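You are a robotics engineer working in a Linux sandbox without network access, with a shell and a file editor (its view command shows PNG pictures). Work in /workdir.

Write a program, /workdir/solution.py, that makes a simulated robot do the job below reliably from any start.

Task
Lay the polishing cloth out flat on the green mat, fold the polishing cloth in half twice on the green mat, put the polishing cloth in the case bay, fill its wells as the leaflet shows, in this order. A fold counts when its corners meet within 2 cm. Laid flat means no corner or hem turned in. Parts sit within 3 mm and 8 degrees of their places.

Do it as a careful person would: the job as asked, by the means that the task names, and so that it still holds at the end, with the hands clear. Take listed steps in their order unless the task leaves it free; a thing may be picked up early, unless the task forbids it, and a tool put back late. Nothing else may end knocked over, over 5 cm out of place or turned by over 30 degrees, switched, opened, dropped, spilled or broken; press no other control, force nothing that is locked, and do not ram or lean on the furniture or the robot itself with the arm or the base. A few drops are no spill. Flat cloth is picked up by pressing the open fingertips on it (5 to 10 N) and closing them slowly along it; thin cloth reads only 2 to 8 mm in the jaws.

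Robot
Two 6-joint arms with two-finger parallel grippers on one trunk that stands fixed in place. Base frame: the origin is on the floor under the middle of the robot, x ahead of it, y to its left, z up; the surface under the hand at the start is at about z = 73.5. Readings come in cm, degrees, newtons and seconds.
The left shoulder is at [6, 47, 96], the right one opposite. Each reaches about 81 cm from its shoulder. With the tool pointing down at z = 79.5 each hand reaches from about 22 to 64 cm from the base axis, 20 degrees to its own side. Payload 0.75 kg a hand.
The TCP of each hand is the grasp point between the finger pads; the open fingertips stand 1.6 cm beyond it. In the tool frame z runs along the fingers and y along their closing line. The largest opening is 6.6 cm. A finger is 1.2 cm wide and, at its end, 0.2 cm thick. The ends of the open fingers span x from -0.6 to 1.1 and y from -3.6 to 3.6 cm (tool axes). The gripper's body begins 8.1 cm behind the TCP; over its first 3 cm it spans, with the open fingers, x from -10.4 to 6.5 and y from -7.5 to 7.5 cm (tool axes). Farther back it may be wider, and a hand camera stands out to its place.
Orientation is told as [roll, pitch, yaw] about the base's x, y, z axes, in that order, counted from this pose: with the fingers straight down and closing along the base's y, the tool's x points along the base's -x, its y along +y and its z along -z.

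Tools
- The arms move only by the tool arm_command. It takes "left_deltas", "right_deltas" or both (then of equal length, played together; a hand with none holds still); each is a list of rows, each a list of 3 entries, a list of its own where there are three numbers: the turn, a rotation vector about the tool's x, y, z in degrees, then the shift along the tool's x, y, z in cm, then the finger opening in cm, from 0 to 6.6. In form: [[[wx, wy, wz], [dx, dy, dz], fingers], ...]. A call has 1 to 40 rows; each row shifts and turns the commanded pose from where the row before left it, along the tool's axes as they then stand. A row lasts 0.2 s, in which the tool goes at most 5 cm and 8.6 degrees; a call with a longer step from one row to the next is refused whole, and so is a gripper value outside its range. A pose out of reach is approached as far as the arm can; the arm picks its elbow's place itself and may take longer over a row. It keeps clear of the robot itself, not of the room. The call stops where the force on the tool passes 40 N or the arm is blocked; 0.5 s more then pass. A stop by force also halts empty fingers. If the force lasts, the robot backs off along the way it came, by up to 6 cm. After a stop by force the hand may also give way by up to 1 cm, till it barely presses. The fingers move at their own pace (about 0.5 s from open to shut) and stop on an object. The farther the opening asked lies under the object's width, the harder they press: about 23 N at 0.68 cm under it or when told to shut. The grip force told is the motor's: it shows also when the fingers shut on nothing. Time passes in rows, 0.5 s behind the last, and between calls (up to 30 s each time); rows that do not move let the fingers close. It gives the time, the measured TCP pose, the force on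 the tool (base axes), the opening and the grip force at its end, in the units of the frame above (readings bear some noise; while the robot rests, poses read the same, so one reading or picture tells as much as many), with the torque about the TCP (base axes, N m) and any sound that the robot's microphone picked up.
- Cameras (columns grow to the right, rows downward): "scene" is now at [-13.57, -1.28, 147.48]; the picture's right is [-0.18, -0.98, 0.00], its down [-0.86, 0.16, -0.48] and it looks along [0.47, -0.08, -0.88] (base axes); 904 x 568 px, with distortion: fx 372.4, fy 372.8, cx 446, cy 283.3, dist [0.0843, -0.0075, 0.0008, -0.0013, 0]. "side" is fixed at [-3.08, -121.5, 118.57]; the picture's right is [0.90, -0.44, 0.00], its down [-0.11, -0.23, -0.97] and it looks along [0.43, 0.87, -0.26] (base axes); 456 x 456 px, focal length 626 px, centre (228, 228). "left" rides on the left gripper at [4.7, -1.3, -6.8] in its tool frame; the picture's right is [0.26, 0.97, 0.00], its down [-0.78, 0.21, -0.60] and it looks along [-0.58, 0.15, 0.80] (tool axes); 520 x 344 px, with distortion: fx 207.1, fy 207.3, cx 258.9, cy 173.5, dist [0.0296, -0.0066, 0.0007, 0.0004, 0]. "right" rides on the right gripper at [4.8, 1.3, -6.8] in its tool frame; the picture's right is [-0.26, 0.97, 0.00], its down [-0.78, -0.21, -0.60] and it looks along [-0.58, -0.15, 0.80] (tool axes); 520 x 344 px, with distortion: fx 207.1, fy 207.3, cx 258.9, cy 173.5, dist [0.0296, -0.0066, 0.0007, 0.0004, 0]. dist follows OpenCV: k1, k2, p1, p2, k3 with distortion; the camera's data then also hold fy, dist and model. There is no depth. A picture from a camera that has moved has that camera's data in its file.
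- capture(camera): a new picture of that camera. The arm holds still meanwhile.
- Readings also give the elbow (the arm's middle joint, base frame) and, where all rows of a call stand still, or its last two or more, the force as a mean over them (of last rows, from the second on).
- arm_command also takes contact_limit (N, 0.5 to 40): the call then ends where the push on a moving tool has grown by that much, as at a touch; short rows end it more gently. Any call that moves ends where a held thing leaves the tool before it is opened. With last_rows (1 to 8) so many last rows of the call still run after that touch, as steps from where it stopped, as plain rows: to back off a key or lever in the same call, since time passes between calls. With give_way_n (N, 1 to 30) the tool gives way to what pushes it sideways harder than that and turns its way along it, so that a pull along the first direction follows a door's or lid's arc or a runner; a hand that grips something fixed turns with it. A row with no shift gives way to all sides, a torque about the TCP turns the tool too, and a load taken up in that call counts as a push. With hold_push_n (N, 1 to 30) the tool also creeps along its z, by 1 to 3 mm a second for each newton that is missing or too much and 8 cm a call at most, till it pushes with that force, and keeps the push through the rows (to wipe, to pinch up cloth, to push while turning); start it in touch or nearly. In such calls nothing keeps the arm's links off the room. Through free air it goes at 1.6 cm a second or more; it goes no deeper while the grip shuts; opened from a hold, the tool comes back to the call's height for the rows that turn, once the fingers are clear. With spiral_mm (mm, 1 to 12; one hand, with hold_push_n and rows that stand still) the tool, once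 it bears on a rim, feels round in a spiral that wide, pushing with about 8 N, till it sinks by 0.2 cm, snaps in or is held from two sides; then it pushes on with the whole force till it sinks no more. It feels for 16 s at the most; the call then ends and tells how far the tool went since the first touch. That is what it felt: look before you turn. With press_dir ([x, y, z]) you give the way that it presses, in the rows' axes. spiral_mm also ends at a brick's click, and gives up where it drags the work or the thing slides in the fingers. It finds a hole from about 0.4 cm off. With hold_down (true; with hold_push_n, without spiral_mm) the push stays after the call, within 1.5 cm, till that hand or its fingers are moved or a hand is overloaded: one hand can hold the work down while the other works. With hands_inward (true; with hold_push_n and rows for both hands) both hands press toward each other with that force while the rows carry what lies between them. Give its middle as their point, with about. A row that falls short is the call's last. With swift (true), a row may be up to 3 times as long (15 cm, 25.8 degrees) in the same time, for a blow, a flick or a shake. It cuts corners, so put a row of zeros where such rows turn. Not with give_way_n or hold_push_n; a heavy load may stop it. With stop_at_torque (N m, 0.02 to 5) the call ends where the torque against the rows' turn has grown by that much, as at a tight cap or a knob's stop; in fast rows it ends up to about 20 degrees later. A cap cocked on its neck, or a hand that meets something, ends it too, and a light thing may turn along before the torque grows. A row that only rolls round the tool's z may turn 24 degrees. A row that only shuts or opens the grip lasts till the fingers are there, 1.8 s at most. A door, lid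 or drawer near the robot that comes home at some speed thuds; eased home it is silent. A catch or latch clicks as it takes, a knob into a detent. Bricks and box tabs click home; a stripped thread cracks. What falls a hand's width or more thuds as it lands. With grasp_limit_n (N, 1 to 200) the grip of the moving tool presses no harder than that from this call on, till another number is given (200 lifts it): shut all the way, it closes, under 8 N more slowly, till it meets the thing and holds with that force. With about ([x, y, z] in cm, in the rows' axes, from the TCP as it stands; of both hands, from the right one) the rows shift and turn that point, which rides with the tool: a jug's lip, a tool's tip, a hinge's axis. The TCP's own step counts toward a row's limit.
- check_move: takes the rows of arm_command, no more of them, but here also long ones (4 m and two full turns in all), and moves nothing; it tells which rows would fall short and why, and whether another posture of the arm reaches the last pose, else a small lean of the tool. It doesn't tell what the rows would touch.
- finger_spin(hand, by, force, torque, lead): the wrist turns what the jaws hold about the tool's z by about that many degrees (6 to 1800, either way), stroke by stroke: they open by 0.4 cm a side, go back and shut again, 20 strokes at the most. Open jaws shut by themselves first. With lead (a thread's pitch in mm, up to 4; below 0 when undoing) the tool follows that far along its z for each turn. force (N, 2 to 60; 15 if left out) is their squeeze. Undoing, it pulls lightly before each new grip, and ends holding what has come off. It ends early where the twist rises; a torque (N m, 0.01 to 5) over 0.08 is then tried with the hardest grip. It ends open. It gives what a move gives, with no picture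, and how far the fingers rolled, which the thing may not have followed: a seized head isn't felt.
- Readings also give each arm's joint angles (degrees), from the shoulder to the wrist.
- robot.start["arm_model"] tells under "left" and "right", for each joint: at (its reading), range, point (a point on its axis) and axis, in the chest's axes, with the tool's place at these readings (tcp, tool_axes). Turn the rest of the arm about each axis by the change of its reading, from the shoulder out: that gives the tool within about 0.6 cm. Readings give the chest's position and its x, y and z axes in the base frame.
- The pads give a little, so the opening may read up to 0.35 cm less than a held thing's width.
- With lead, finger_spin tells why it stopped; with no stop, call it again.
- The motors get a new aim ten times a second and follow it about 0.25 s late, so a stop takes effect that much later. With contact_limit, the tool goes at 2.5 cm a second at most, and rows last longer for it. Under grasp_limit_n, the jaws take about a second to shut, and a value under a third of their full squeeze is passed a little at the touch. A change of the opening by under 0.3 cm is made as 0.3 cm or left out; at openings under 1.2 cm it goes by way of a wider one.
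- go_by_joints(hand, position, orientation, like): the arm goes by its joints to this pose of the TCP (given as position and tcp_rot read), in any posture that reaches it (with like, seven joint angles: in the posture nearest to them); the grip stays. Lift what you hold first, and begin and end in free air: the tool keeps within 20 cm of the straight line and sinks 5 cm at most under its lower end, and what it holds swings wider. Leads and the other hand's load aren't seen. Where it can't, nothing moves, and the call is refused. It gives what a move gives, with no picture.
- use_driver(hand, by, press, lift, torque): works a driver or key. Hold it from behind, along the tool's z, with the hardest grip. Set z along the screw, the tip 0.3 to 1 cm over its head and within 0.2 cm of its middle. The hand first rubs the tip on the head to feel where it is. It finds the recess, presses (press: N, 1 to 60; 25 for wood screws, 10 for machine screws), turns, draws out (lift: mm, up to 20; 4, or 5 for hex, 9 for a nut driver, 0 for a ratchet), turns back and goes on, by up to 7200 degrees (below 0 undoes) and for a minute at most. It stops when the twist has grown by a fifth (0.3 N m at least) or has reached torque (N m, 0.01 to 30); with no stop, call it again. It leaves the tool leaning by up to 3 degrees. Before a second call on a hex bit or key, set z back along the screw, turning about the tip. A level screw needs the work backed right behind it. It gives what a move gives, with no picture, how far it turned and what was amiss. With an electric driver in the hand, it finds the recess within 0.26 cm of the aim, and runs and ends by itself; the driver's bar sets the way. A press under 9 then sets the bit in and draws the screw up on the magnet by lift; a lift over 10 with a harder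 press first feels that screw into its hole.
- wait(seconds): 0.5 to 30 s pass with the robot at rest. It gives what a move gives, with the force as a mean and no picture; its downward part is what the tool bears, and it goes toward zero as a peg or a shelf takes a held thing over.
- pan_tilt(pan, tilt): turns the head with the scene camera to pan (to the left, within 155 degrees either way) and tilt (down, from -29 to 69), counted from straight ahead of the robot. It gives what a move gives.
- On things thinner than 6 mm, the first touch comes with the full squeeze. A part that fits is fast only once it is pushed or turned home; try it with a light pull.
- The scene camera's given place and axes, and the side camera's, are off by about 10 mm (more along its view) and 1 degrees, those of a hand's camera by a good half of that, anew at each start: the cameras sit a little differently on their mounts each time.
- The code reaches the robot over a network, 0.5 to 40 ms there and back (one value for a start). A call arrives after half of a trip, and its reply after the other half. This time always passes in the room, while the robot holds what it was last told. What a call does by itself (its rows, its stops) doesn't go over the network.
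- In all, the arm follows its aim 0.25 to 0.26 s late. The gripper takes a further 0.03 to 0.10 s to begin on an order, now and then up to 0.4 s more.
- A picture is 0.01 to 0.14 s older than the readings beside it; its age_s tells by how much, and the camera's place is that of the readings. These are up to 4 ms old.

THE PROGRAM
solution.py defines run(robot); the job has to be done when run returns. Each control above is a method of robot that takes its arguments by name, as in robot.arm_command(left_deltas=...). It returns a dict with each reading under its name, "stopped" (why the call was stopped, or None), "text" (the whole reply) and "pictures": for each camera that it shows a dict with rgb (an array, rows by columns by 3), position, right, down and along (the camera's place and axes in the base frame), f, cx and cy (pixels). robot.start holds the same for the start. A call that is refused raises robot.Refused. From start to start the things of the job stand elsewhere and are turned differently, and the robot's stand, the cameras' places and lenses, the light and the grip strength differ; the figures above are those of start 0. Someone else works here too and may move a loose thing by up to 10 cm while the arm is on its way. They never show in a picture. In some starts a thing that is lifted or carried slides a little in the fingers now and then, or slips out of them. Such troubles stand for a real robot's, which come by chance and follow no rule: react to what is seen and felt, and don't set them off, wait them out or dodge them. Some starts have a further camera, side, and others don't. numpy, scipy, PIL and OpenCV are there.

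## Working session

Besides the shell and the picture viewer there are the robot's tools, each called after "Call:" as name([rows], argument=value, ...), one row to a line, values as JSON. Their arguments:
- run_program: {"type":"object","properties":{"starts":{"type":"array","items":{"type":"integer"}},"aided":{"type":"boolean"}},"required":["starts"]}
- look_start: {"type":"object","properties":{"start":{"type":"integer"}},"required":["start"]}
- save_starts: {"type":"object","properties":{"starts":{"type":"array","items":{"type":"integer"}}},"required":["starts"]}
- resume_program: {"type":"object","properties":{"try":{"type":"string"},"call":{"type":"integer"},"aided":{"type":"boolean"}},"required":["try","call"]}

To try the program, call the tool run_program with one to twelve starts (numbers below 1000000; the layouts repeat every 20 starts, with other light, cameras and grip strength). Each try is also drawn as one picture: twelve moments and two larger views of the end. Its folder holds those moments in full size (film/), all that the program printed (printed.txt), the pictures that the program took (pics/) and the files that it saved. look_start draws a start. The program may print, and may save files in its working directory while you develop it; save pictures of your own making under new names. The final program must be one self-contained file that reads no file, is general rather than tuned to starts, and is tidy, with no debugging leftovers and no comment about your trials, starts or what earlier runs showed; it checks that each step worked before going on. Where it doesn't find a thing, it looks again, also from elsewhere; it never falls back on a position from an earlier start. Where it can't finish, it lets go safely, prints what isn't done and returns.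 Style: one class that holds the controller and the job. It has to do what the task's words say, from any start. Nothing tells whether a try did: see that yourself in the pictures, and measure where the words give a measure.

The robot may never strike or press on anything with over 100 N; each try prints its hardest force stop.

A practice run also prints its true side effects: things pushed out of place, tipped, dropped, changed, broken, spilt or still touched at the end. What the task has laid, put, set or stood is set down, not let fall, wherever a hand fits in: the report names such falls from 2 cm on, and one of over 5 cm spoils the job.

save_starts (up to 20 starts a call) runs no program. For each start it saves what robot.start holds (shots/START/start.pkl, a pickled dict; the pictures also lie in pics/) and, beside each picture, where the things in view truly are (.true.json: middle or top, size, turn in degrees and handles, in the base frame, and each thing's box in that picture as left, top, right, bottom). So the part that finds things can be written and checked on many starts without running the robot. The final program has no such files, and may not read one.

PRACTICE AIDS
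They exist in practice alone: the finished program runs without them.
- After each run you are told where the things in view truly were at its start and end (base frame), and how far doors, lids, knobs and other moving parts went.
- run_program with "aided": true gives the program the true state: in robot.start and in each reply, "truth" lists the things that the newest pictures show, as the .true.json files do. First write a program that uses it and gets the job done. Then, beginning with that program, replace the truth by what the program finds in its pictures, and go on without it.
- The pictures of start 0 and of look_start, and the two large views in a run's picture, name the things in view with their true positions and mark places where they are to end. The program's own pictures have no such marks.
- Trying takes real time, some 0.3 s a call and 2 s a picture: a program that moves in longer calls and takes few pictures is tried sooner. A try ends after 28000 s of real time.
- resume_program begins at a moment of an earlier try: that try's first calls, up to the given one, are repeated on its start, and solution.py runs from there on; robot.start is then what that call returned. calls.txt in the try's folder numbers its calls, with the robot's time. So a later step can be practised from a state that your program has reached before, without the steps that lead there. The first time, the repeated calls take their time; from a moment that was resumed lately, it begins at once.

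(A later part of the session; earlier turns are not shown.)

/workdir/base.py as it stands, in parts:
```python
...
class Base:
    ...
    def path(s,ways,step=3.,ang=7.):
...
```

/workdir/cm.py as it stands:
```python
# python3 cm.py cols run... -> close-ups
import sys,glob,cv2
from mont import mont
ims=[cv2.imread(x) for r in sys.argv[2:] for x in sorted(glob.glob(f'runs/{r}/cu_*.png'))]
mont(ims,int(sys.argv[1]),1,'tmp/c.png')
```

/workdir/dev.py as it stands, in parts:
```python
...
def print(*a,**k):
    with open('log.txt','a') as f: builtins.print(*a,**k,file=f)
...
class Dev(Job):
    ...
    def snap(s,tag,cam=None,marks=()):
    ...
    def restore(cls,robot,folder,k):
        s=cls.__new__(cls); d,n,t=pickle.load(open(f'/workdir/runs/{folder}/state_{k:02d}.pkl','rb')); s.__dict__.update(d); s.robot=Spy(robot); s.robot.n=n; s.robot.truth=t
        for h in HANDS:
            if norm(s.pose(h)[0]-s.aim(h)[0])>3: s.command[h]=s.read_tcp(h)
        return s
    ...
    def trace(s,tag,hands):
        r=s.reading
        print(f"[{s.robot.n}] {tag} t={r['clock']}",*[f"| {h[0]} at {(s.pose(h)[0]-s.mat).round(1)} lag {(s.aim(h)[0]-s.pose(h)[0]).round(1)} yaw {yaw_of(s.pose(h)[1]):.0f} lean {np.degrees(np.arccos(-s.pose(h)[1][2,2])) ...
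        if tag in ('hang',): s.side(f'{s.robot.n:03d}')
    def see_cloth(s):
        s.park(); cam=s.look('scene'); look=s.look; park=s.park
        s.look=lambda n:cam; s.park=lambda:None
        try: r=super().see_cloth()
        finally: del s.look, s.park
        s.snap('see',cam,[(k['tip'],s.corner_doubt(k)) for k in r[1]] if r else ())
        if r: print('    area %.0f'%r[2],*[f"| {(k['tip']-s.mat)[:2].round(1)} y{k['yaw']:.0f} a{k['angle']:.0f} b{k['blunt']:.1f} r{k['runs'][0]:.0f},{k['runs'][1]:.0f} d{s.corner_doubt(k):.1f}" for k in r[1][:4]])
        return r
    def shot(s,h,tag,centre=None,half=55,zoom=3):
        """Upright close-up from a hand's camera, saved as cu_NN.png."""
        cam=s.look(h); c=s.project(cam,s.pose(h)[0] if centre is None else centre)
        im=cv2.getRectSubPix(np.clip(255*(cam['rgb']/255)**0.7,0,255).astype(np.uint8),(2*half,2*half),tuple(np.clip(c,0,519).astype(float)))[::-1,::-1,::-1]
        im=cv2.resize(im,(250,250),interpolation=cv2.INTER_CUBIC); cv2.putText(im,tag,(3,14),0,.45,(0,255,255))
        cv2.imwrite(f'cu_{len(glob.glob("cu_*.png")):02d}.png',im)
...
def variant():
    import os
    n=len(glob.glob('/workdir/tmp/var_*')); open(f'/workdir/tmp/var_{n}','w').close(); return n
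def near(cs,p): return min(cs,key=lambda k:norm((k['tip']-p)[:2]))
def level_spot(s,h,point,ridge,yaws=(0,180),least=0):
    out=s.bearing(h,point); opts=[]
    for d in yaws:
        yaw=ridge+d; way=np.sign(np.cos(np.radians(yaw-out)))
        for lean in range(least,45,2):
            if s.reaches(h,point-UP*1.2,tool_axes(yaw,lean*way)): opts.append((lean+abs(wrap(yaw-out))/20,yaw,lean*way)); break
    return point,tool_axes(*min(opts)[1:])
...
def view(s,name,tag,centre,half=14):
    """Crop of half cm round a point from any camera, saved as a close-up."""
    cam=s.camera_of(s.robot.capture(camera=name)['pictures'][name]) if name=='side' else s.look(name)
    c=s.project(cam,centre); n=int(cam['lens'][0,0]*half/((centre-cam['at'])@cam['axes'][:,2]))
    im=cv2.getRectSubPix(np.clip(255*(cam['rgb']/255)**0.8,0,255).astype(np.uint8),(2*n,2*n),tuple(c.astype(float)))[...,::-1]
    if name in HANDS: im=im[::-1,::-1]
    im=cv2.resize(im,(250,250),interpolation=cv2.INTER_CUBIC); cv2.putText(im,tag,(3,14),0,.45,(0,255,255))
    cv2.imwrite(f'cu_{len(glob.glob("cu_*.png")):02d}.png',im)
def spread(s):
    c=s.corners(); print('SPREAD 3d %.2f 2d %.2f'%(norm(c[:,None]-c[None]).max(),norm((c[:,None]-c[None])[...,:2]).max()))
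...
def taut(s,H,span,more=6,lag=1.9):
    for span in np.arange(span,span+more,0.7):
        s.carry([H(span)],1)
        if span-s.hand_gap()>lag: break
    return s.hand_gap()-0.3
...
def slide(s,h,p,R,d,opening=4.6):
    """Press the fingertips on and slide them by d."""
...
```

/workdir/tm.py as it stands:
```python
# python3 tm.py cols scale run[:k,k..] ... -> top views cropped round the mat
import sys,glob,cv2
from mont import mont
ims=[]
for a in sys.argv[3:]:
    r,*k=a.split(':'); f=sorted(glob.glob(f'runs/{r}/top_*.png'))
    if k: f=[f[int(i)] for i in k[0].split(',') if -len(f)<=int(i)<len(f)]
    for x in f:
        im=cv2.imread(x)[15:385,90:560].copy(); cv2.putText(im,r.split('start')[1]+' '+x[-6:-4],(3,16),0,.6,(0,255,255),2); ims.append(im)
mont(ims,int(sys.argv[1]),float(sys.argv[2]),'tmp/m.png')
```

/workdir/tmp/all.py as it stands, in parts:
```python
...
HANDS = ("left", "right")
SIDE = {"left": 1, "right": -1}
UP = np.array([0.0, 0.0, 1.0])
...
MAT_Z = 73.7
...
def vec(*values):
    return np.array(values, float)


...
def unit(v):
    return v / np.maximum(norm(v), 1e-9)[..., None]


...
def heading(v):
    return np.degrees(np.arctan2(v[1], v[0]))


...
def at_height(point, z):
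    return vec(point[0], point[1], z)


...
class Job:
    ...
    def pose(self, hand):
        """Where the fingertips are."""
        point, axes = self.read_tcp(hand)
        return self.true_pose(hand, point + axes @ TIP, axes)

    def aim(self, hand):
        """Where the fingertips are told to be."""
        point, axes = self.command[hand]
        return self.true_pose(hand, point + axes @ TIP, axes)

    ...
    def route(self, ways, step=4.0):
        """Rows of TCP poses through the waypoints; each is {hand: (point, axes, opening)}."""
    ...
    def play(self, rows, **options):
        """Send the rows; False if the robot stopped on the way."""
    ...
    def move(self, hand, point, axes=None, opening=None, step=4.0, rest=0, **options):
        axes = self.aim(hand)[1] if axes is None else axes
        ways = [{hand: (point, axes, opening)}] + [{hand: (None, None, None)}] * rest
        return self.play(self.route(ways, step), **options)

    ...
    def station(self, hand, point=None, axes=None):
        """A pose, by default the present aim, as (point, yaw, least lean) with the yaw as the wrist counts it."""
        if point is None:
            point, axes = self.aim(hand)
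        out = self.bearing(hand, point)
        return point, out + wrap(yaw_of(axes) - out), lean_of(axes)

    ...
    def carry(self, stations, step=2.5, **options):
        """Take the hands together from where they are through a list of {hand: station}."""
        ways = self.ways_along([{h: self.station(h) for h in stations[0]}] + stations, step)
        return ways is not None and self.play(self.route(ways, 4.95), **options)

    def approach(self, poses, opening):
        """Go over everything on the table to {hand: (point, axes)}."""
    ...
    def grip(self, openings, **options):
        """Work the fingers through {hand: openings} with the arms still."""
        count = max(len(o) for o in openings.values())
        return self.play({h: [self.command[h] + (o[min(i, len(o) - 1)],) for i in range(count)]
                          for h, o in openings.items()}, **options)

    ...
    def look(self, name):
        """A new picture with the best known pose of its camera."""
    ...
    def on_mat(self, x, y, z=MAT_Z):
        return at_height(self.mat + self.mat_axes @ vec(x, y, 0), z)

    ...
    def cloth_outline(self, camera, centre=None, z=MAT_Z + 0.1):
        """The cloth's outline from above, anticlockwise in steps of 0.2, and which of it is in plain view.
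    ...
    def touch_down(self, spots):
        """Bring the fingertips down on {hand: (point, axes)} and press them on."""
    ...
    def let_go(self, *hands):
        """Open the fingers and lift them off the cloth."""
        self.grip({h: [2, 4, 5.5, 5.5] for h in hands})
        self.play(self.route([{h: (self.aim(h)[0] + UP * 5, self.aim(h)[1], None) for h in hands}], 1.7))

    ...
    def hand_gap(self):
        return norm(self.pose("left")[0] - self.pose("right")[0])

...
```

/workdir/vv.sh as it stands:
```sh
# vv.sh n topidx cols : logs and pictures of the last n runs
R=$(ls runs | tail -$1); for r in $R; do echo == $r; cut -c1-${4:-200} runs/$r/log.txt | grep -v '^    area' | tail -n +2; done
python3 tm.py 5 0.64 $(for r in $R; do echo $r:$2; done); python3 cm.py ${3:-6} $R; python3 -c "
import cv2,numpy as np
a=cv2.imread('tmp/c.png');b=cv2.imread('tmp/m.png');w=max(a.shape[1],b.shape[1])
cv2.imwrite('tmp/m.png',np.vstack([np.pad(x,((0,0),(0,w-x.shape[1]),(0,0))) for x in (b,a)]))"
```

Call:
resume_program(try="023_start0", call=154, aided=true)

```text
start 0: the program ran to its end; ended at 248 s after 33 calls; force stops 0; side effects: cc cloth is still touched; picture: runs/042_start0/film.png
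truly, at the start (base frame, cm): polishing cloth middle [51.6, 38.3, 74.9], its own corners [[55.9, 45.3, 72.0], [48.5, 39.7, 73.6], [42.5, 30.1, 73.6], [62.6, 35.6, 73.6]], 27% lying open; green mat top [51.0, 6.0, 73.7], turned -90.0 degrees; case bay top [56.5, -25.0, 73.9], turned -90.0 degrees; lens spray middle [32.7, -27.9, 77.9], turned 76.0 degrees; dust blower middle [41.3, -27.2, 77.9], turned -83.0 degrees; swab tube middle [33.1, -17.2, 77.3], turned -169.0 degrees; dusting brush middle [42.0, -33.4, 77.1], turned -109.0 degrees; grease pot middle [41.3, -20.6, 75.3], turned 159.0 degrees; colour filter middle [36.6, -38.0, 75.1], turned -121.0 degrees; colour filter middle [49.2, -49.6, 75.1], turned 172.0 degrees; optics care case middle [56.5, -30.0, 74.7], turned -90.0 degrees; narrow copper plate middle [37.0, -49.5, 74.9], turned -90.0 degrees; wide copper plate middle [37.0, -54.5, 74.9], turned -90.0 degrees; plate rest middle [37.0, -58.5, 74.1], turned 0.0 degrees; wide copper plate middle [37.0, -61.3, 74.9], turned -90.0 degrees; lower cell frame middle [47.0, -60.0, 74.1], turned -90.0 degrees
truly, at the end (base frame, cm): polishing cloth middle [47.3, 17.4, 74.9], its own corners [[56.7, 28.9, 73.9], [48.4, 0.6, 74.0], [53.8, 3.6, 74.3], [55.9, 27.4, 77.2]], 49% lying open; green mat top [51.0, 6.0, 73.7], turned -90.0 degrees; case bay top [56.5, -25.0, 73.9], turned -90.0 degrees; lens spray middle [32.7, -27.9, 77.9], turned 76.0 degrees; dust blower middle [41.3, -27.2, 77.9], turned -83.0 degrees; swab tube middle [33.1, -17.2, 77.3], turned -169.0 degrees; dusting brush middle [42.0, -33.4, 77.1], turned -109.0 degrees; grease pot middle [41.3, -20.6, 75.3], turned 159.0 degrees; colour filter middle [36.6, -38.0, 75.1], turned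 -121.0 degrees; colour filter middle [49.2, -49.6, 75.1], turned 172.0 degrees; narrow copper plate middle [37.0, -49.5, 74.9], turned -90.0 degrees; wide copper plate middle [37.0, -54.5, 74.9], turned -90.0 degrees; plate rest middle [37.0, -58.5, 74.1], turned 0.0 degrees; wide copper plate middle [37.0, -61.3, 74.9], turned -90.0 degrees; narrow copper plate middle [37.0, -66.7, 74.9], turned -90.0 degrees; lower cell frame middle [47.0, -60.0, 74.1], turned -90.0 degrees
```

Call:
resume_program(try="023_start0", call=154, aided=true)

```text
start 0: the program ran to its end; ended at 279 s after 67 calls; force stops 2, the hardest at 40 N; side effects: none; picture: runs/043_start0/film.png
truly, at the start (base frame, cm): polishing cloth middle [51.6, 38.3, 74.9], its own corners [[55.9, 45.3, 72.0], [48.5, 39.7, 73.6], [42.5, 30.1, 73.6], [62.6, 35.6, 73.6]], 27% lying open; green mat top [51.0, 6.0, 73.7], turned -90.0 degrees; case bay top [56.5, -25.0, 73.9], turned -90.0 degrees; lens spray middle [32.7, -27.9, 77.9], turned 76.0 degrees; dust blower middle [41.3, -27.2, 77.9], turned -83.0 degrees; swab tube middle [33.1, -17.2, 77.3], turned -169.0 degrees; dusting brush middle [42.0, -33.4, 77.1], turned -109.0 degrees; grease pot middle [41.3, -20.6, 75.3], turned 159.0 degrees; colour filter middle [36.6, -38.0, 75.1], turned -121.0 degrees; colour filter middle [49.2, -49.6, 75.1], turned 172.0 degrees; optics care case middle [56.5, -30.0, 74.7], turned -90.0 degrees; narrow copper plate middle [37.0, -49.5, 74.9], turned -90.0 degrees; wide copper plate middle [37.0, -54.5, 74.9], turned -90.0 degrees; plate rest middle [37.0, -58.5, 74.1], turned 0.0 degrees; wide copper plate middle [37.0, -61.3, 74.9], turned -90.0 degrees; lower cell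 frame middle [47.0, -60.0, 74.1], turned -90.0 degrees
truly, at the end (base frame, cm): polishing cloth middle [61.2, 16.1, 75.2], its own corners [[68.2, 18.8, 73.8], [67.3, 14.9, 73.8], [68.2, 11.4, 73.8], [68.1, 19.2, 74.2]], 21% lying open; green mat top [51.0, 6.0, 73.7], turned -90.0 degrees; case bay top [56.5, -25.0, 73.9], turned -90.0 degrees; lens spray middle [32.7, -27.9, 77.9], turned 76.0 degrees; dust blower middle [41.3, -27.2, 77.9], turned -83.0 degrees; swab tube middle [33.1, -17.2, 77.3], turned -169.0 degrees; dusting brush middle [42.0, -33.4, 77.1], turned -109.0 degrees; grease pot middle [41.3, -20.6, 75.3], turned 159.0 degrees; colour filter middle [36.6, -38.0, 75.1], turned -121.0 degrees; colour filter middle [49.2, -49.6, 75.1], turned 172.0 degrees; narrow copper plate middle [37.0, -49.5, 74.9], turned -90.0 degrees; wide copper plate middle [37.0, -54.5, 74.9], turned -90.0 degrees; plate rest middle [37.0, -58.5, 74.1], turned 0.0 degrees; wide copper plate middle [37.0, -61.3, 74.9], turned -90.0 degrees; narrow copper plate middle [37.0, -66.7, 74.9], turned -90.0 degrees; lower cell frame middle [47.0, -60.0, 74.1], turned -90.0 degrees
```

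Call:
resume_program(try="023_start0", call=154, aided=true)

```text
start 0: the program ran to its end; ended at 285 s after 70 calls; force stops 2, the hardest at 40 N; side effects: none; picture: runs/044_start0/film.png
truly, at the start (base frame, cm): polishing cloth middle [51.6, 38.3, 74.9], its own corners [[55.9, 45.3, 72.0], [48.5, 39.7, 73.6], [42.5, 30.1, 73.6], [62.6, 35.6, 73.6]], 27% lying open; green mat top [51.0, 6.0, 73.7], turned -90.0 degrees; case bay top [56.5, -25.0, 73.9], turned -90.0 degrees; lens spray middle [32.7, -27.9, 77.9], turned 76.0 degrees; dust blower middle [41.3, -27.2, 77.9], turned -83.0 degrees; swab tube middle [33.1, -17.2, 77.3], turned -169.0 degrees; dusting brush middle [42.0, -33.4, 77.1], turned -109.0 degrees; grease pot middle [41.3, -20.6, 75.3], turned 159.0 degrees; colour filter middle [36.6, -38.0, 75.1], turned -121.0 degrees; colour filter middle [49.2, -49.6, 75.1], turned 172.0 degrees; optics care case middle [56.5, -30.0, 74.7], turned -90.0 degrees; narrow copper plate middle [37.0, -49.5, 74.9], turned -90.0 degrees; wide copper plate middle [37.0, -54.5, 74.9], turned -90.0 degrees; plate rest middle [37.0, -58.5, 74.1], turned 0.0 degrees; wide copper plate middle [37.0, -61.3, 74.9], turned -90.0 degrees; lower cell frame middle [47.0, -60.0, 74.1], turned -90.0 degrees
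truly, at the end (base frame, cm): polishing cloth middle [62.6, 16.1, 74.9], its own corners [[68.2, 16.4, 73.8], [67.1, 14.9, 73.8], [68.8, 11.0, 73.8], [67.7, 16.6, 73.8]], 22% lying open; green mat top [51.0, 6.0, 73.7], turned -90.0 degrees; case bay top [56.5, -25.0, 73.9], turned -90.0 degrees; lens spray middle [32.7, -27.9, 77.9], turned 76.0 degrees; dust blower middle [41.3, -27.2, 77.9], turned -83.0 degrees; swab tube middle [33.1, -17.2, 77.3], turned -169.0 degrees; dusting brush middle [42.0, -33.4, 77.1], turned -109.0 degrees; grease pot middle [41.3, -20.6, 75.3], turned 159.0 degrees; colour filter middle [36.6, -38.0, 75.1], turned -121.0 degrees; colour filter middle [49.2, -49.6, 75.1], turned 172.0 degrees; narrow copper plate middle [37.0, -49.5, 74.9], turned -90.0 degrees; wide copper plate middle [37.0, -54.5, 74.9], turned -90.0 degrees; plate rest middle [37.0, -58.5, 74.1], turned 0.0 degrees; wide copper plate middle [37.0, -61.3, 74.9], turned -90.0 degrees; narrow copper plate middle [37.0, -66.7, 74.9], turned -90.0 degrees; lower cell frame middle [47.0, -60.0, 74.1], turned -90.0 degrees
```

```bash
cd /workdir; sh vv.sh 3 -4,-3,-2,-1 7 230
```

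```text
== 042_start0
[164] pressed t=218.2 | l at [-10.6  10.8   0.2] lag [-1.  -0.7 -1.1] yaw 2 lean 0 F [-9.5, 7.9, 10.7] op 3.9 gf 0.1
[165] closed t=219.3 | l at [-10.5  10.4   0.2] lag [-1.1 -0.3 -1.1] yaw 2 lean 1 F [-2.3, 1.5, 6.9] op 1.01 gf 23.1
[167] pinch t=221.6 | l at [-10.4  11.5   1.7] lag [-0.2 -0.7  0.5] yaw 2 lean 1 F [-1.1, 0.3, -6.0] op 0.98 gf 23.3
[172] SNAP 12 see t=229.5 [[5.8, 22.8, -0.1], [-2.6, -5.4, 0.3], [-2.5, -4.9, 0.8], [5.1, 23.8, 0.6]] top 74.9 open 0.51
spot [ 3.16 19.81  0.  ]
[180] pressed t=238.7 | l at [ 3.  19.7  0.2] lag [-0.9 -0.4 -1.4] yaw -17 lean 0 F [-9.4, 3.0, 9.8] op 4.56 gf 0.0
[181] closed t=244.4 | l at [ 3.1 19.2  0.2] lag [-0.9  0.1 -1.4] yaw -18 lean 0 F [-6.4, 1.0, 8.6] op 0.61 gf 4.1
[183] pinch t=246.7 | l at [ 3.1 20.3  1.3] lag [ 0.  -0.5  0.7] yaw -17 lean 1 F [3.2, -1.9, -5.2] op 0.26 gf 22.7
[185] up t=248.3 | l at [ 3.2 20.3  6.1] lag [-0.  -0.5  0.9] yaw -16 lean 1 F [0.8, 0.6, -6.1] op 0.26 gf 23.1
[187] SNAP 13 up t=248.3 [[5.7, 22.9, 0.2], [-2.6, -5.4, 0.3], [2.8, -2.4, 0.6], [4.9, 21.4, 3.5]] top 81.0 open 0.49
== 043_start0
[165] slide0 t=219.7 | l at [ 1.8 -1.3  0.4] lag [-1.1 -0.4 -1.3] yaw 2 lean 19 F [-10.2, 9.4, 9.0] op 4.59 gf 0.8
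[169] slide1 t=223.4 | l at [ 0.7 -0.7  0.4] lag [-2.5 -1.  -1.3] yaw 2 lean 20 F [13.4, -10.6, 4.4] op 4.54 gf 0.0
[171] SNAP 12 slid t=225.3 [[3.1, 13.8, 0.6], [4.2, -15.4, 0.2], [4.4, -15.0, 0.6], [2.0, 13.5, 1.3]] top 75.0 open 0.51
edge -0.3513983622194481 30
[183] pressed t=233.3 | l at [ 3.2 -1.1  0.2] lag [-0.8 -0.4 -1.3] yaw 2 lean 22 F [-14.4, 13.4, 10.9] op 4.54 gf 0.1
[187] up t=236.7 | l at [ 3.3 -0.   1.7] lag [-0.1 -0.8  1.6] yaw 2 lean 21 F [1.1, -1.8, -5.6] op 0.19 gf 22.6
[189] SNAP 13 L t=236.7 [[4.9, 11.7, 0.4], [5.3, -12.4, 0.1], [5.7, -12.5, 0.7], [3.6, 12.5, 0.8]] top 77.4 open 0.47
fold edge -0.8985309967680375 30
  [191] TEXT right hand out of reach, approached as far as the arm can: row 27 (row 27: the arm would meet the other arm; short by 2.1 cm and 7.0 degrees)
  [192] TEXT right hand out of reach, approached as far as the arm can: row 1 (row 1: the arm would meet the other arm; short by 1.3 cm and 2.0 degrees)
  [193] TEXT right hand out of reach, approached as far as the arm can: row 1 (row 1: the arm would meet the other arm; short by 1.5 cm and 2.0 degrees)
  [194] TEXT right hand out of reach, approached as far as the arm can: row 1 (row 1: the arm would meet the other arm; short by 1.5 cm and 2.0 degrees)
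  [195] TEXT right hand out of reach, approached as far as the arm can: row 1 (row 1: the arm would meet the other arm; short by 1.3 cm and 2.0 degrees)
  [196] TEXT right hand out of reach, approached as far as the arm can: row 1 (row 1: the arm would meet the other arm; short by 1.4 cm and 2.0 degrees)
  [197] TEXT right hand out of reach, approached as far as the arm can: row 1 (row 1: the arm would meet the other arm; short by 1.5 cm and 2.0 degrees)
  [198] STOP stopped in row 22 (right hand): the force on the tool passed its limit at 40 N (the readings are from after the stop) (hand on the other arm); the commanded pos
  [199] TEXT the left forearm leant on something, up to 4 N
  [199] TEXT hardest press of base, trunk or arm so far: 33 N
  [200] TEXT hardest press of base, trunk or arm so far: 33 N
  [201] TEXT hardest press of base, trunk or arm so far: 33 N
[201] pressed t=254.5 | r at [-6.9 -1.  12.1] lag [-0.1  0.1 -1. ] yaw 173 lean 32 F [0.9, -0.8, 1.6] op 4.58 gf 0.1
  [202] TEXT hardest press of base, trunk or arm so far: 33 N
[202] closed t=255.6 | r at [-7.  -1.1 12. ] lag [ 0.   0.1 -0.9] yaw 173 lean 31 F [-5.3, -8.8, 2.1] op 0.0 gf 16.2
  [203] STOP stopped in row 9 (right hand): the force on the tool passed its limit at 40 N (the readings are from after the stop) (hand on the other arm); the commanded pose
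  [204] TEXT the left forearm leant on something, up to 5 N
  [204] TEXT hardest press of base, trunk or arm so far: 33 N
[204] pinch t=258.5 | r at [-4.7 -1.5 12.9] lag [-0. -0. -0.] yaw 174 lean 29 F [8.3, 11.5, 2.5] op 0.0 gf 0.2
[205] SNAP 14 both t=258.5 [[4.5, 13.5, 0.5], [7.3, -8.5, 0.2], [7.7, -8.6, 0.7], [3.1, 14.2, 0.7]] top 77.1 open 0.4
  [206] TEXT the left forearm leant on something, up to 4 N
  [206] TEXT hardest press of base, trunk or arm so far: 33 N
  [207] TEXT hardest press of base, trunk or arm so far: 33 N
  [208] TEXT hardest press of base, trunk or arm so far: 33 N
  [209] TEXT hardest press of base, trunk or arm so far: 33 N
  [210] TEXT hardest press of base, trunk or arm so far: 33 N
  [211] TEXT hardest press of base, trunk or arm so far: 33 N
gap 17.569840195637855 span 23.00518820548061
[212] SNAP 15 hung t=265.2 [[16.9, 11.0, 1.8], [15.8, 3.3, 1.8], [16.1, 3.1, 1.9], [15.7, 12.5, 2.7]] top 88.4 open 0.17
  [215] TEXT hardest press of base, trunk or arm so far: 33 N
False
[216] laid t=267.1 | l at [14.1 11.5 12.6] lag [-2.1 -4.5  3.9] yaw 5 lean 24 F [22.4, -11.4, -1.3] op 0.19 gf 23.1 | r at [-11.    5.8  16.8] lag [-0.1  0.2 -0.3] yaw 174 lean 31 F [-0.3, -1.9, 1.6] op 0.0 gf 0.0
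  [217] TEXT hardest press of base, trunk or arm so far: 33 N
  [218] TEXT hardest press of base, trunk or arm so far: 33 N
  [219] TEXT hardest press of base, trunk or arm so far: 33 N
  [220] TEXT hardest press of base, trunk or arm so far: 33 N
[221] SNAP 16 see t=279.1 [[17.2, 12.8, 0.1], [16.3, 8.9, 0.1], [17.2, 5.4, 0.1], [17.1, 13.2, 0.5]] top 78.0 open 0.21
SPREAD 3d 7.81 2d 7.80
== 044_start0
[166] slide0 t=220.4 | l at [ 1.8 -0.9  0.3] lag [-1.1 -0.4 -1.4] yaw 2 lean 18 F [-13.6, 13.4, 10.4] op 4.54 gf 0.1
[171] slide1 t=224.9 | l at [ 0.  -0.3  0.3] lag [-2.7 -1.2 -1.4] yaw 3 lean 20 F [13.7, -9.0, 4.2] op 4.54 gf 0.1
[173] SNAP 12 slid t=226.6 [[3.1, 13.8, 0.5], [4.2, -15.4, 0.2], [4.4, -14.9, 0.6], [2.5, 13.1, 1.0]] top 75.1 open 0.51
edge -0.37491039926412184 30
[186] pressed t=235.5 | l at [ 3.5 -1.2  0.2] lag [-1.3 -0.7 -1.6] yaw 2 lean 22 F [-15.0, 13.9, 12.5] op 4.58 gf 1.2
[190] up t=243.1 | l at [ 3.5 -0.2  2. ] lag [-0.3 -0.6  1.2] yaw 2 lean 22 F [9.7, -10.3, -6.4] op 0.26 gf 5.1
[192] SNAP 13 L t=243.1 [[5.5, 11.1, 0.3], [5.9, -12.4, 0.2], [6.0, -12.6, 0.7], [4.5, 11.5, 1.0]] top 78.0 open 0.46
fold edge -1.0018551995969176 30
  [194] TEXT right hand out of reach, approached as far as the arm can: row 27 (row 27: the arm would meet the other arm; short by 2.1 cm and 7.0 degrees)
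  [195] TEXT right hand out of reach, approached as far as the arm can: row 1 (row 1: the arm would meet the other arm; short by 1.4 cm and 2.0 degrees)
  [196] TEXT right hand out of reach, approached as far as the arm can: row 1 (row 1: the arm would meet the other arm; short by 1.4 cm and 2.0 degrees)
  [197] TEXT right hand out of reach, approached as far as the arm can: row 1 (row 1: the arm would meet the other arm; short by 1.4 cm and 2.0 degrees)
  [198] TEXT right hand out of reach, approached as far as the arm can: row 1 (row 1: the arm would meet the other arm; short by 1.4 cm and 2.0 degrees)
  [199] TEXT right hand out of reach, approached as far as the arm can: row 1 (row 1: the arm would meet the other arm; short by 1.5 cm and 2.0 degrees)
  [200] TEXT right hand out of reach, approached as far as the arm can: row 1 (row 1: the arm would meet the other arm; short by 1.5 cm and 2.0 degrees)
  [201] STOP stopped in row 21 (right hand): the force on the tool passed its limit at 40 N (the readings are from after the stop) (hand on the other arm); the commanded pos
  [202] TEXT the left forearm leant on something, up to 5 N
  [202] TEXT hardest press of base, trunk or arm so far: 33 N
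  [203] TEXT hardest press of base, trunk or arm so far: 33 N
  [204] TEXT hardest press of base, trunk or arm so far: 33 N
[204] pressed t=260.5 | r at [-7.1 -1.1 12.1] lag [-0.   0.1 -0.9] yaw 173 lean 31 F [-7.8, -10.1, 3.8] op 4.58 gf 0.0
  [205] TEXT hardest press of base, trunk or arm so far: 33 N
[205] closed t=261.6 | r at [-7.1 -1.  12.1] lag [-0.   0.1 -0.9] yaw 173 lean 31 F [-5.7, -8.7, 4.2] op 0.0 gf 18.4
  [206] STOP stopped in row 8 (right hand): the force on the tool passed its limit at 40 N (the readings are from after the stop) (hand on the other arm); the commanded pose
  [207] TEXT the left forearm leant on something, up to 5 N
  [207] TEXT hardest press of base, trunk or arm so far: 33 N
[207] pinch t=264.4 | r at [-4.9 -1.4 12.9] lag [-0.  0. -0.] yaw 174 lean 30 F [4.6, 9.9, 2.9] op 0.0 gf 0.2
[208] SNAP 14 both t=264.4 [[5.1, 12.8, 0.4], [9.0, -8.3, 0.2], [9.1, -8.4, 0.7], [4.1, 13.3, 0.8]] top 77.6 open 0.39
  [209] TEXT the left forearm leant on something, up to 5 N
  [209] TEXT hardest press of base, trunk or arm so far: 33 N
  [210] TEXT hardest press of base, trunk or arm so far: 33 N
  [211] TEXT hardest press of base, trunk or arm so far: 33 N
  [212] TEXT hardest press of base, trunk or arm so far: 33 N
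  [213] TEXT hardest press of base, trunk or arm so far: 33 N
  [214] TEXT hardest press of base, trunk or arm so far: 33 N
gap 17.427015933032102 span 22.612455146188395
[215] SNAP 15 hung t=271.2 [[17.5, 9.0, 2.7], [13.9, 5.4, 0.5], [14.0, 4.6, 1.1], [16.7, 10.5, 2.7]] top 88.9 open 0.16
  [218] TEXT hardest press of base, trunk or arm so far: 33 N
False
[219] laid t=273.1 | l at [13.6 11.2 13.9] lag [-2.  -4.3  2.6] yaw 5 lean 23 F [-16.1, 7.4, -1.7] op 0.26 gf 5.3 | r at [-11.    5.6  16.8] lag [-0.   0.4 -0.3] yaw 174 lean 31 F [-5.4, -11.7, -0.7] op 0.0 gf 0.1
  [220] TEXT hardest press of base, trunk or arm so far: 33 N
  [221] TEXT hardest press of base, trunk or arm so far: 33 N
  [222] TEXT hardest press of base, trunk or arm so far: 33 N
  [223] TEXT hardest press of base, trunk or arm so far: 33 N
[224] SNAP 16 see t=284.9 [[17.2, 10.4, 0.1], [16.1, 8.9, 0.1], [17.8, 5.0, 0.1], [16.7, 10.6, 0.1]] top 77.0 open 0.22
SPREAD 3d 5.71 2d 5.71
```

View /workdir/tmp/m.png

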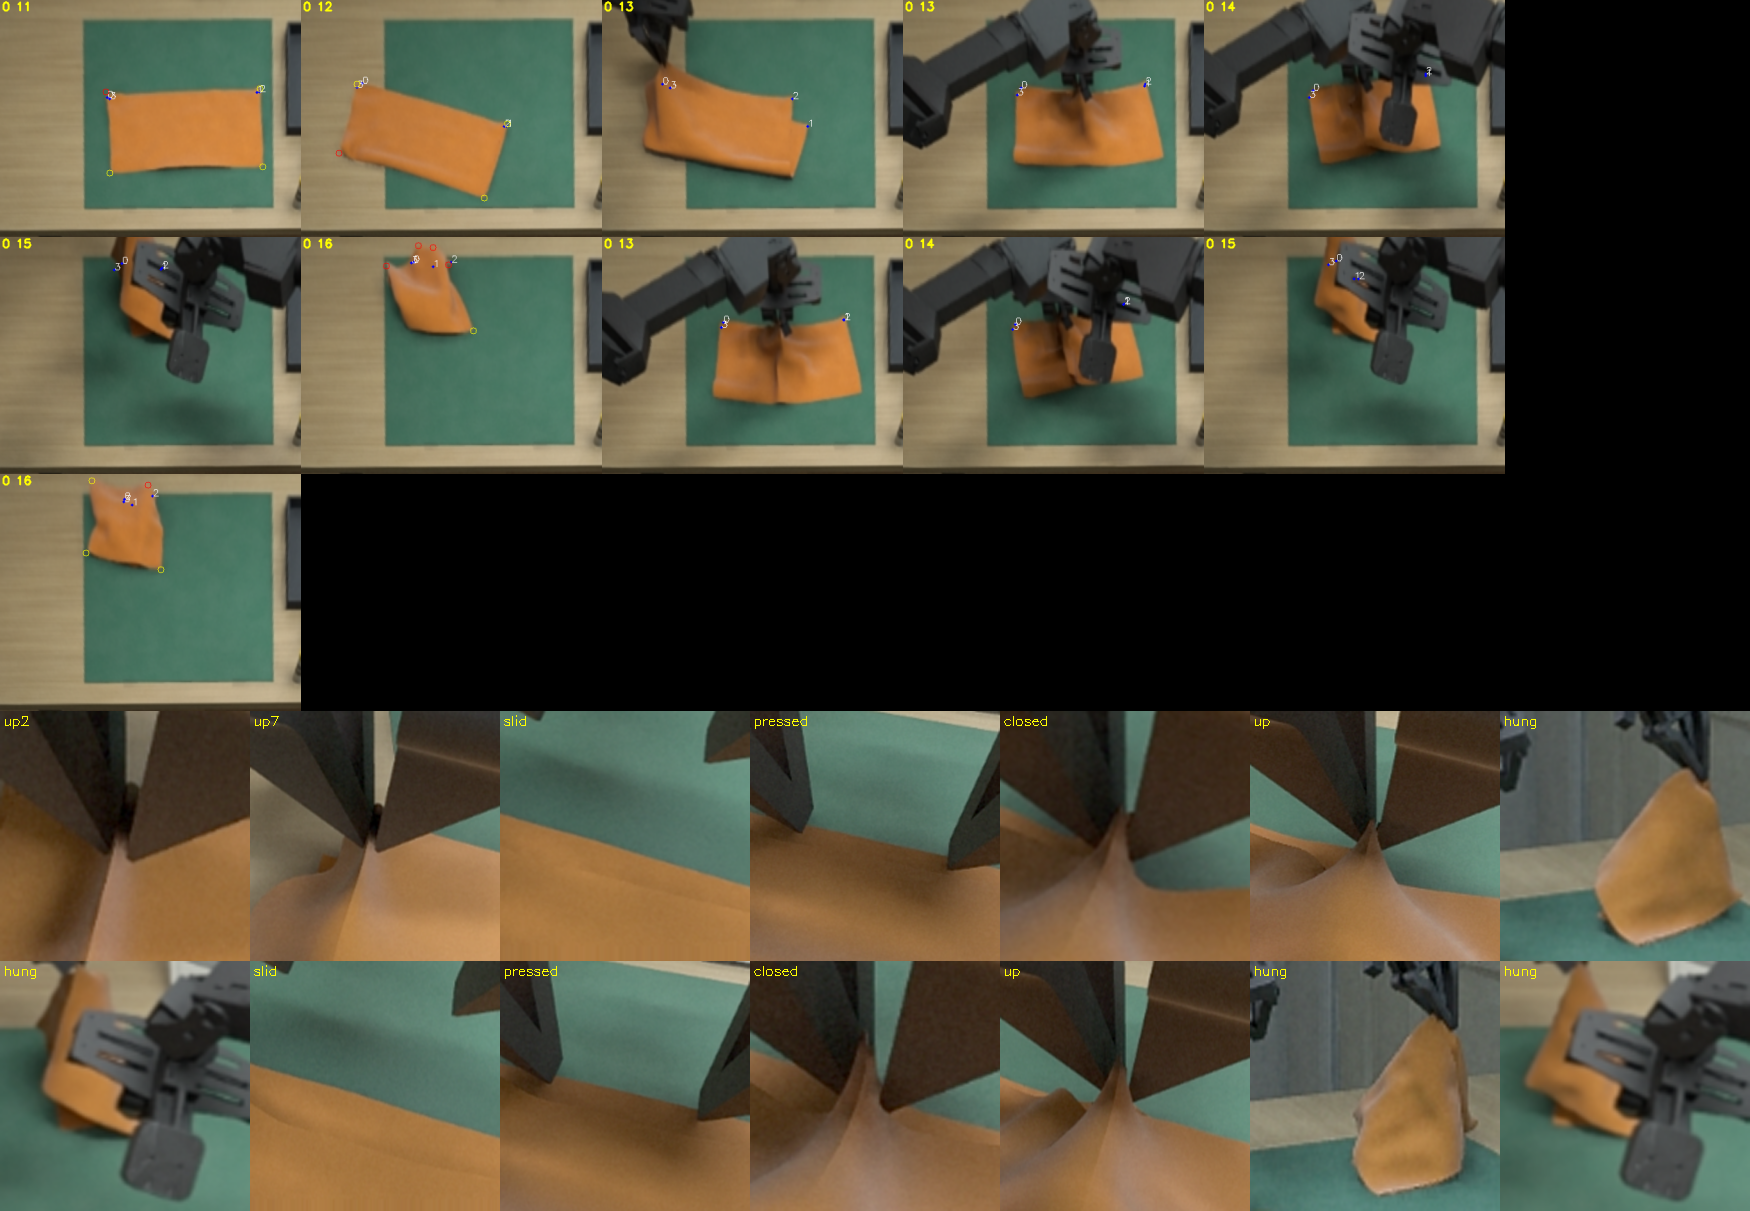

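```bash
cd /workdir; rm -f tmp/var_*; cat >> dev.py <<'EOF'
def edge_at(s,cam,p,along,across,w=3,reach=2.5):
    pts,pl=s.cloth_outline(s.look(cam) if isinstance(cam,str) else cam,p); m=pl&(np.abs((pts-p)@along)<w)&(np.abs((pts-p)@across)<reach)
    e=np.median((pts[m]-p)@across); print('edge %.2f'%e,m.sum()); return p+across*e
EOF
cat > solution.py <<'EOF'
import sys; sys.path.insert(0,'/workdir')
from dev import *
from dev import print
def run(robot):
    s=Dev.restore(robot,'023_start0',10); v=variant()
    o,cs,A=s.see_cloth(); T=lambda x,y:near(cs,s.on_mat(x,y))['tip']
    a,b=T(-11,15),T(-11,-15); inward=np.cross(unit(a-b),UP); along=unit(a-b)
    d,inset=((1.2,0.05),(1.8,0.3),(1.8,0.05))[v]; h='left'
    hem=at_height(T(4,15)+T(4,-15),0)/2+UP*MAT_Z; fold=(a+b)/2
    S=lambda p:level_spot(s,h,at_height(p,MAT_Z+0.3),heading(inward),(0,),14)
    Rr=lambda p:level_spot(s,'right',at_height(p,MAT_Z+0.3),heading(inward),(180,),24)
    slide(s,h,*S(hem-inward*2),-inward*d)
    s.move(h,hem+UP*4); s.approach({'right':(fold+UP*4,Rr(fold)[1])},4.6); s.shot(h,'slid',hem,80)
    q=edge_at(s,h,hem,along,inward)-inward*inset; p=edge_at(s,'right',fold,along,inward)+inward*0.9
    sp={h:S(q),'right':Rr(p)}
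    s.touch_down(sp); s.trace('pressed',HANDS); s.shot(h,'pressed',half=90)
    s.grip({k:[0,0] for k in HANDS}); s.play(s.route([{k:(p+UP*3,R,0) for k,(p,R) in sp.items()}],0.8)); s.trace('up',HANDS); s.shot(h,'up',half=90); s.shot('right','up',half=90); s.snap('both')
    st={k:s.station(k) for k in HANDS}; g=s.hand_gap(); c=at_height(s.pose('left')[0]+s.pose('right')[0],0)/2
    H=lambda dy,z,span:{k:(at_height(c+inward*SIDE[k]*span/2+along*dy,MAT_Z+z),st[k][1],st[k][2]) for k in HANDS}
    s.carry([H(0,17,g)],1.5); span=taut(s,lambda sp:H(0,17,sp),g,3,1.4); print('gap',g,'span',span)
    s.snap('hung'); view(s,'side','hung',at_height(c,MAT_Z+9),12); view(s,'scene','hung',at_height(c,MAT_Z+9),12)
    s.carry([H(9,16.5,span)],1); s.robot.wait(seconds=1)
    print(s.carry([H(9,15.5,span),H(0,8,span),H(-6,3.5,span),H(-9,1.3,span)],3))
    s.trace('laid',HANDS); s.let_go(*HANDS)
    s.play(s.route([{k:(s.aim(k)[0]+vec(0,SIDE[k]*10,8),s.aim(k)[1],None) for k in HANDS}],3))
    s.see_cloth(); spread(s)
EOF
```

```text
(no output)
```

Call:
resume_program(try="023_start0", call=154, aided=true)

```text
start 0: the program ran to its end; ended at 268 s after 52 calls; force stops 0; side effects: none; picture: runs/045_start0/film.png
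truly, at the start (base frame, cm): polishing cloth middle [51.6, 38.3, 74.9], its own corners [[55.9, 45.3, 72.0], [48.5, 39.7, 73.6], [42.5, 30.1, 73.6], [62.6, 35.6, 73.6]], 27% lying open; green mat top [51.0, 6.0, 73.7], turned -90.0 degrees; case bay top [56.5, -25.0, 73.9], turned -90.0 degrees; lens spray middle [32.7, -27.9, 77.9], turned 76.0 degrees; dust blower middle [41.3, -27.2, 77.9], turned -83.0 degrees; swab tube middle [33.1, -17.2, 77.3], turned -169.0 degrees; dusting brush middle [42.0, -33.4, 77.1], turned -109.0 degrees; grease pot middle [41.3, -20.6, 75.3], turned 159.0 degrees; colour filter middle [36.6, -38.0, 75.1], turned -121.0 degrees; colour filter middle [49.2, -49.6, 75.1], turned 172.0 degrees; optics care case middle [56.5, -30.0, 74.7], turned -90.0 degrees; narrow copper plate middle [37.0, -49.5, 74.9], turned -90.0 degrees; wide copper plate middle [37.0, -54.5, 74.9], turned -90.0 degrees; plate rest middle [37.0, -58.5, 74.1], turned 0.0 degrees; wide copper plate middle [37.0, -61.3, 74.9], turned -90.0 degrees; lower cell frame middle [47.0, -60.0, 74.1], turned -90.0 degrees
truly, at the end (base frame, cm): polishing cloth middle [51.9, 5.3, 74.7], its own corners [[54.0, 19.8, 74.3], [54.9, -9.3, 74.2], [61.7, 7.5, 73.8], [61.0, 9.9, 73.8]], 35% lying open; green mat top [51.0, 6.0, 73.7], turned -90.0 degrees; case bay top [56.5, -25.0, 73.9], turned -90.0 degrees; lens spray middle [32.7, -27.9, 77.9], turned 76.0 degrees; dust blower middle [41.3, -27.2, 77.9], turned -83.0 degrees; swab tube middle [33.1, -17.2, 77.3], turned -169.0 degrees; dusting brush middle [42.0, -33.4, 77.1], turned -109.0 degrees; grease pot middle [41.3, -20.6, 75.3], turned 159.0 degrees; colour filter middle [36.6, -38.0, 75.1], turned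 -121.0 degrees; colour filter middle [49.2, -49.6, 75.1], turned 172.0 degrees; narrow copper plate middle [37.0, -49.5, 74.9], turned -90.0 degrees; wide copper plate middle [37.0, -54.5, 74.9], turned -90.0 degrees; plate rest middle [37.0, -58.5, 74.1], turned 0.0 degrees; wide copper plate middle [37.0, -61.3, 74.9], turned -90.0 degrees; narrow copper plate middle [37.0, -66.7, 74.9], turned -90.0 degrees; lower cell frame middle [47.0, -60.0, 74.1], turned -90.0 degrees
```

Call:
resume_program(try="023_start0", call=154, aided=true)

```text
start 0: the program ran to its end; ended at 273 s after 53 calls; force stops 0; side effects: none; picture: runs/046_start0/film.png
truly, at the start (base frame, cm): polishing cloth middle [51.6, 38.3, 74.9], its own corners [[55.9, 45.3, 72.0], [48.5, 39.7, 73.6], [42.5, 30.1, 73.6], [62.6, 35.6, 73.6]], 27% lying open; green mat top [51.0, 6.0, 73.7], turned -90.0 degrees; case bay top [56.5, -25.0, 73.9], turned -90.0 degrees; lens spray middle [32.7, -27.9, 77.9], turned 76.0 degrees; dust blower middle [41.3, -27.2, 77.9], turned -83.0 degrees; swab tube middle [33.1, -17.2, 77.3], turned -169.0 degrees; dusting brush middle [42.0, -33.4, 77.1], turned -109.0 degrees; grease pot middle [41.3, -20.6, 75.3], turned 159.0 degrees; colour filter middle [36.6, -38.0, 75.1], turned -121.0 degrees; colour filter middle [49.2, -49.6, 75.1], turned 172.0 degrees; optics care case middle [56.5, -30.0, 74.7], turned -90.0 degrees; narrow copper plate middle [37.0, -49.5, 74.9], turned -90.0 degrees; wide copper plate middle [37.0, -54.5, 74.9], turned -90.0 degrees; plate rest middle [37.0, -58.5, 74.1], turned 0.0 degrees; wide copper plate middle [37.0, -61.3, 74.9], turned -90.0 degrees; lower cell frame middle [47.0,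 -60.0, 74.1], turned -90.0 degrees
truly, at the end (base frame, cm): polishing cloth middle [48.6, 1.2, 74.3], its own corners [[54.4, 9.5, 74.1], [56.0, 7.8, 74.1], [56.8, 6.4, 73.8], [53.7, 9.4, 74.8]], 28% lying open; green mat top [51.0, 6.0, 73.7], turned -90.0 degrees; case bay top [56.5, -25.0, 73.9], turned -90.0 degrees; lens spray middle [32.7, -27.9, 77.9], turned 76.0 degrees; dust blower middle [41.3, -27.2, 77.9], turned -83.0 degrees; swab tube middle [33.1, -17.2, 77.3], turned -169.0 degrees; dusting brush middle [42.0, -33.4, 77.1], turned -109.0 degrees; grease pot middle [41.3, -20.6, 75.3], turned 159.0 degrees; colour filter middle [36.6, -38.0, 75.1], turned -121.0 degrees; colour filter middle [49.2, -49.6, 75.1], turned 172.0 degrees; narrow copper plate middle [37.0, -49.5, 74.9], turned -90.0 degrees; wide copper plate middle [37.0, -54.5, 74.9], turned -90.0 degrees; plate rest middle [37.0, -58.5, 74.1], turned 0.0 degrees; wide copper plate middle [37.0, -61.3, 74.9], turned -90.0 degrees; narrow copper plate middle [37.0, -66.7, 74.9], turned -90.0 degrees; lower cell frame middle [47.0, -60.0, 74.1], turned -90.0 degrees
```

```bash
cd /workdir; sh vv.sh 2 -3,-2,-1 6 260
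```

```text
== 045_start0
[165] slide0 t=219.6 | l at [ 2.8 -1.4  0.4] lag [-0.9 -0.3 -1.2] yaw 2 lean 20 F [-14.1, 13.3, 8.0] op 4.58 gf 0.6
[169] slide1 t=223.2 | l at [ 1.7 -0.8  0.4] lag [-2.5 -1.  -1.2] yaw 3 lean 22 F [13.5, -10.8, 3.8] op 4.54 gf 0.0
edge -1.26 30
edge -0.05 29
[183] pressed t=239.4 | l at [ 3.3 -1.3  0.3] lag [-1.1 -0.6 -0.9] yaw 2 lean 22 F [-12.4, 13.7, 7.2] op 4.59 gf 0.1 | r at [-10.1  -1.5   0.7] lag [-1.2  0.1 -1.6] yaw -178 lean 24 F [-9.7, -15.6, 13.6] op 4.46 gf 0.2
[186] up t=243.1 | l at [ 3.4 -0.3  1.8] lag [-0.2 -0.7  1.5] yaw 2 lean 21 F [-2.1, 0.5, -5.7] op 0.14 gf 23.1 | r at [-9.6 -2.3  1.9] lag [-0.6  0.7  1.4] yaw -178 lean 24 F [2.7, 6.4, -4.8] op 0.0 gf 16.9
[189] SNAP 12 both t=243.1 [[3.0, 13.8, 0.5], [4.1, -15.4, 0.3], [5.3, -12.7, 0.6], [3.1, 11.9, 1.0]] top 76.8 open 0.5
gap 13.219995959195616 span 15.271409190120403
[196] SNAP 13 hung t=249.9 [[3.0, 13.8, 0.7], [4.1, -15.4, 0.3], [8.4, 1.4, 4.9], [5.7, -3.0, 3.1]] top 91.0 open 0.33
True
[201] laid t=256.9 | l at [ 6.3 -9.   2. ] lag [-1.4 -1.  -0.7] yaw 2 lean 38 F [-1.2, 1.1, 4.5] op 0.14 gf 22.6 | r at [ -9.6 -11.    0.8] lag [-0.8  0.4  0.5] yaw -178 lean 23 F [7.2, 9.0, -5.5] op 0.0 gf 16.8
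[206] SNAP 14 see t=267.5 [[3.0, 13.8, 0.6], [3.9, -15.3, 0.5], [10.7, 1.5, 0.1], [10.0, 3.9, 0.1]] top 78.1 open 0.35
SPREAD 3d 29.11 2d 29.11
== 046_start0
[165] slide0 t=219.8 | l at [ 2.8 -1.5  0.4] lag [-1.2 -0.5 -1.3] yaw 2 lean 21 F [-8.8, 8.4, 8.7] op 4.58 gf 0.6
[170] slide1 t=224.2 | l at [ 1.  -0.8  0.4] lag [-2.7 -1.3 -1.3] yaw 2 lean 22 F [12.7, -10.0, 3.1] op 4.54 gf 0.0
edge -1.25 30
edge -0.08 29
[185] pressed t=240.8 | l at [ 3.2 -1.3  0.2] lag [-1.3 -0.8 -1.3] yaw 2 lean 23 F [-10.0, 9.4, 9.9] op 4.54 gf 0.0 | r at [-10.2  -1.2   0.7] lag [-1.4  0.4 -1. ] yaw -177 lean 24 F [-7.8, -14.9, 8.1] op 4.53 gf 0.0
[188] up t=248.8 | l at [ 3.1 -0.4  1.8] lag [-0.2 -0.7  1.5] yaw 2 lean 21 F [3.5, -3.5, -5.7] op 0.19 gf 22.7 | r at [-9.5 -2.3  2. ] lag [-0.8  0.7  1.3] yaw -178 lean 24 F [6.0, 11.4, -5.5] op 0.19 gf 20.6
[191] SNAP 12 both t=248.8 [[2.4, 12.2, 0.7], [5.3, -12.8, 0.2], [5.5, -12.4, 0.6], [1.1, 11.8, 1.0]] top 77.8 open 0.43
gap 12.811926239841032 span 13.125694135376591
[197] SNAP 13 hung t=254.8 [[2.4, -0.3, 2.9], [4.4, -2.1, 3.2], [4.9, -2.7, 4.0], [1.9, 0.4, 3.5]] top 91.8 open 0.1
True
[202] laid t=261.8 | l at [ 5.  -9.5  2. ] lag [-1.3 -0.6 -0.7] yaw 2 lean 36 F [3.8, -3.8, 2.8] op 0.19 gf 23.2 | r at [ -8.4 -10.6   1.3] lag [-1.   0.1  0. ] yaw -178 lean 24 F [8.1, 9.0, -2.9] op 0.19 gf 20.8
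[207] SNAP 14 see t=272.7 [[3.4, 3.5, 0.4], [5.0, 1.8, 0.4], [5.8, 0.4, 0.1], [2.7, 3.4, 1.1]] top 76.3 open 0.28
SPREAD 3d 4.43 2d 4.31
```

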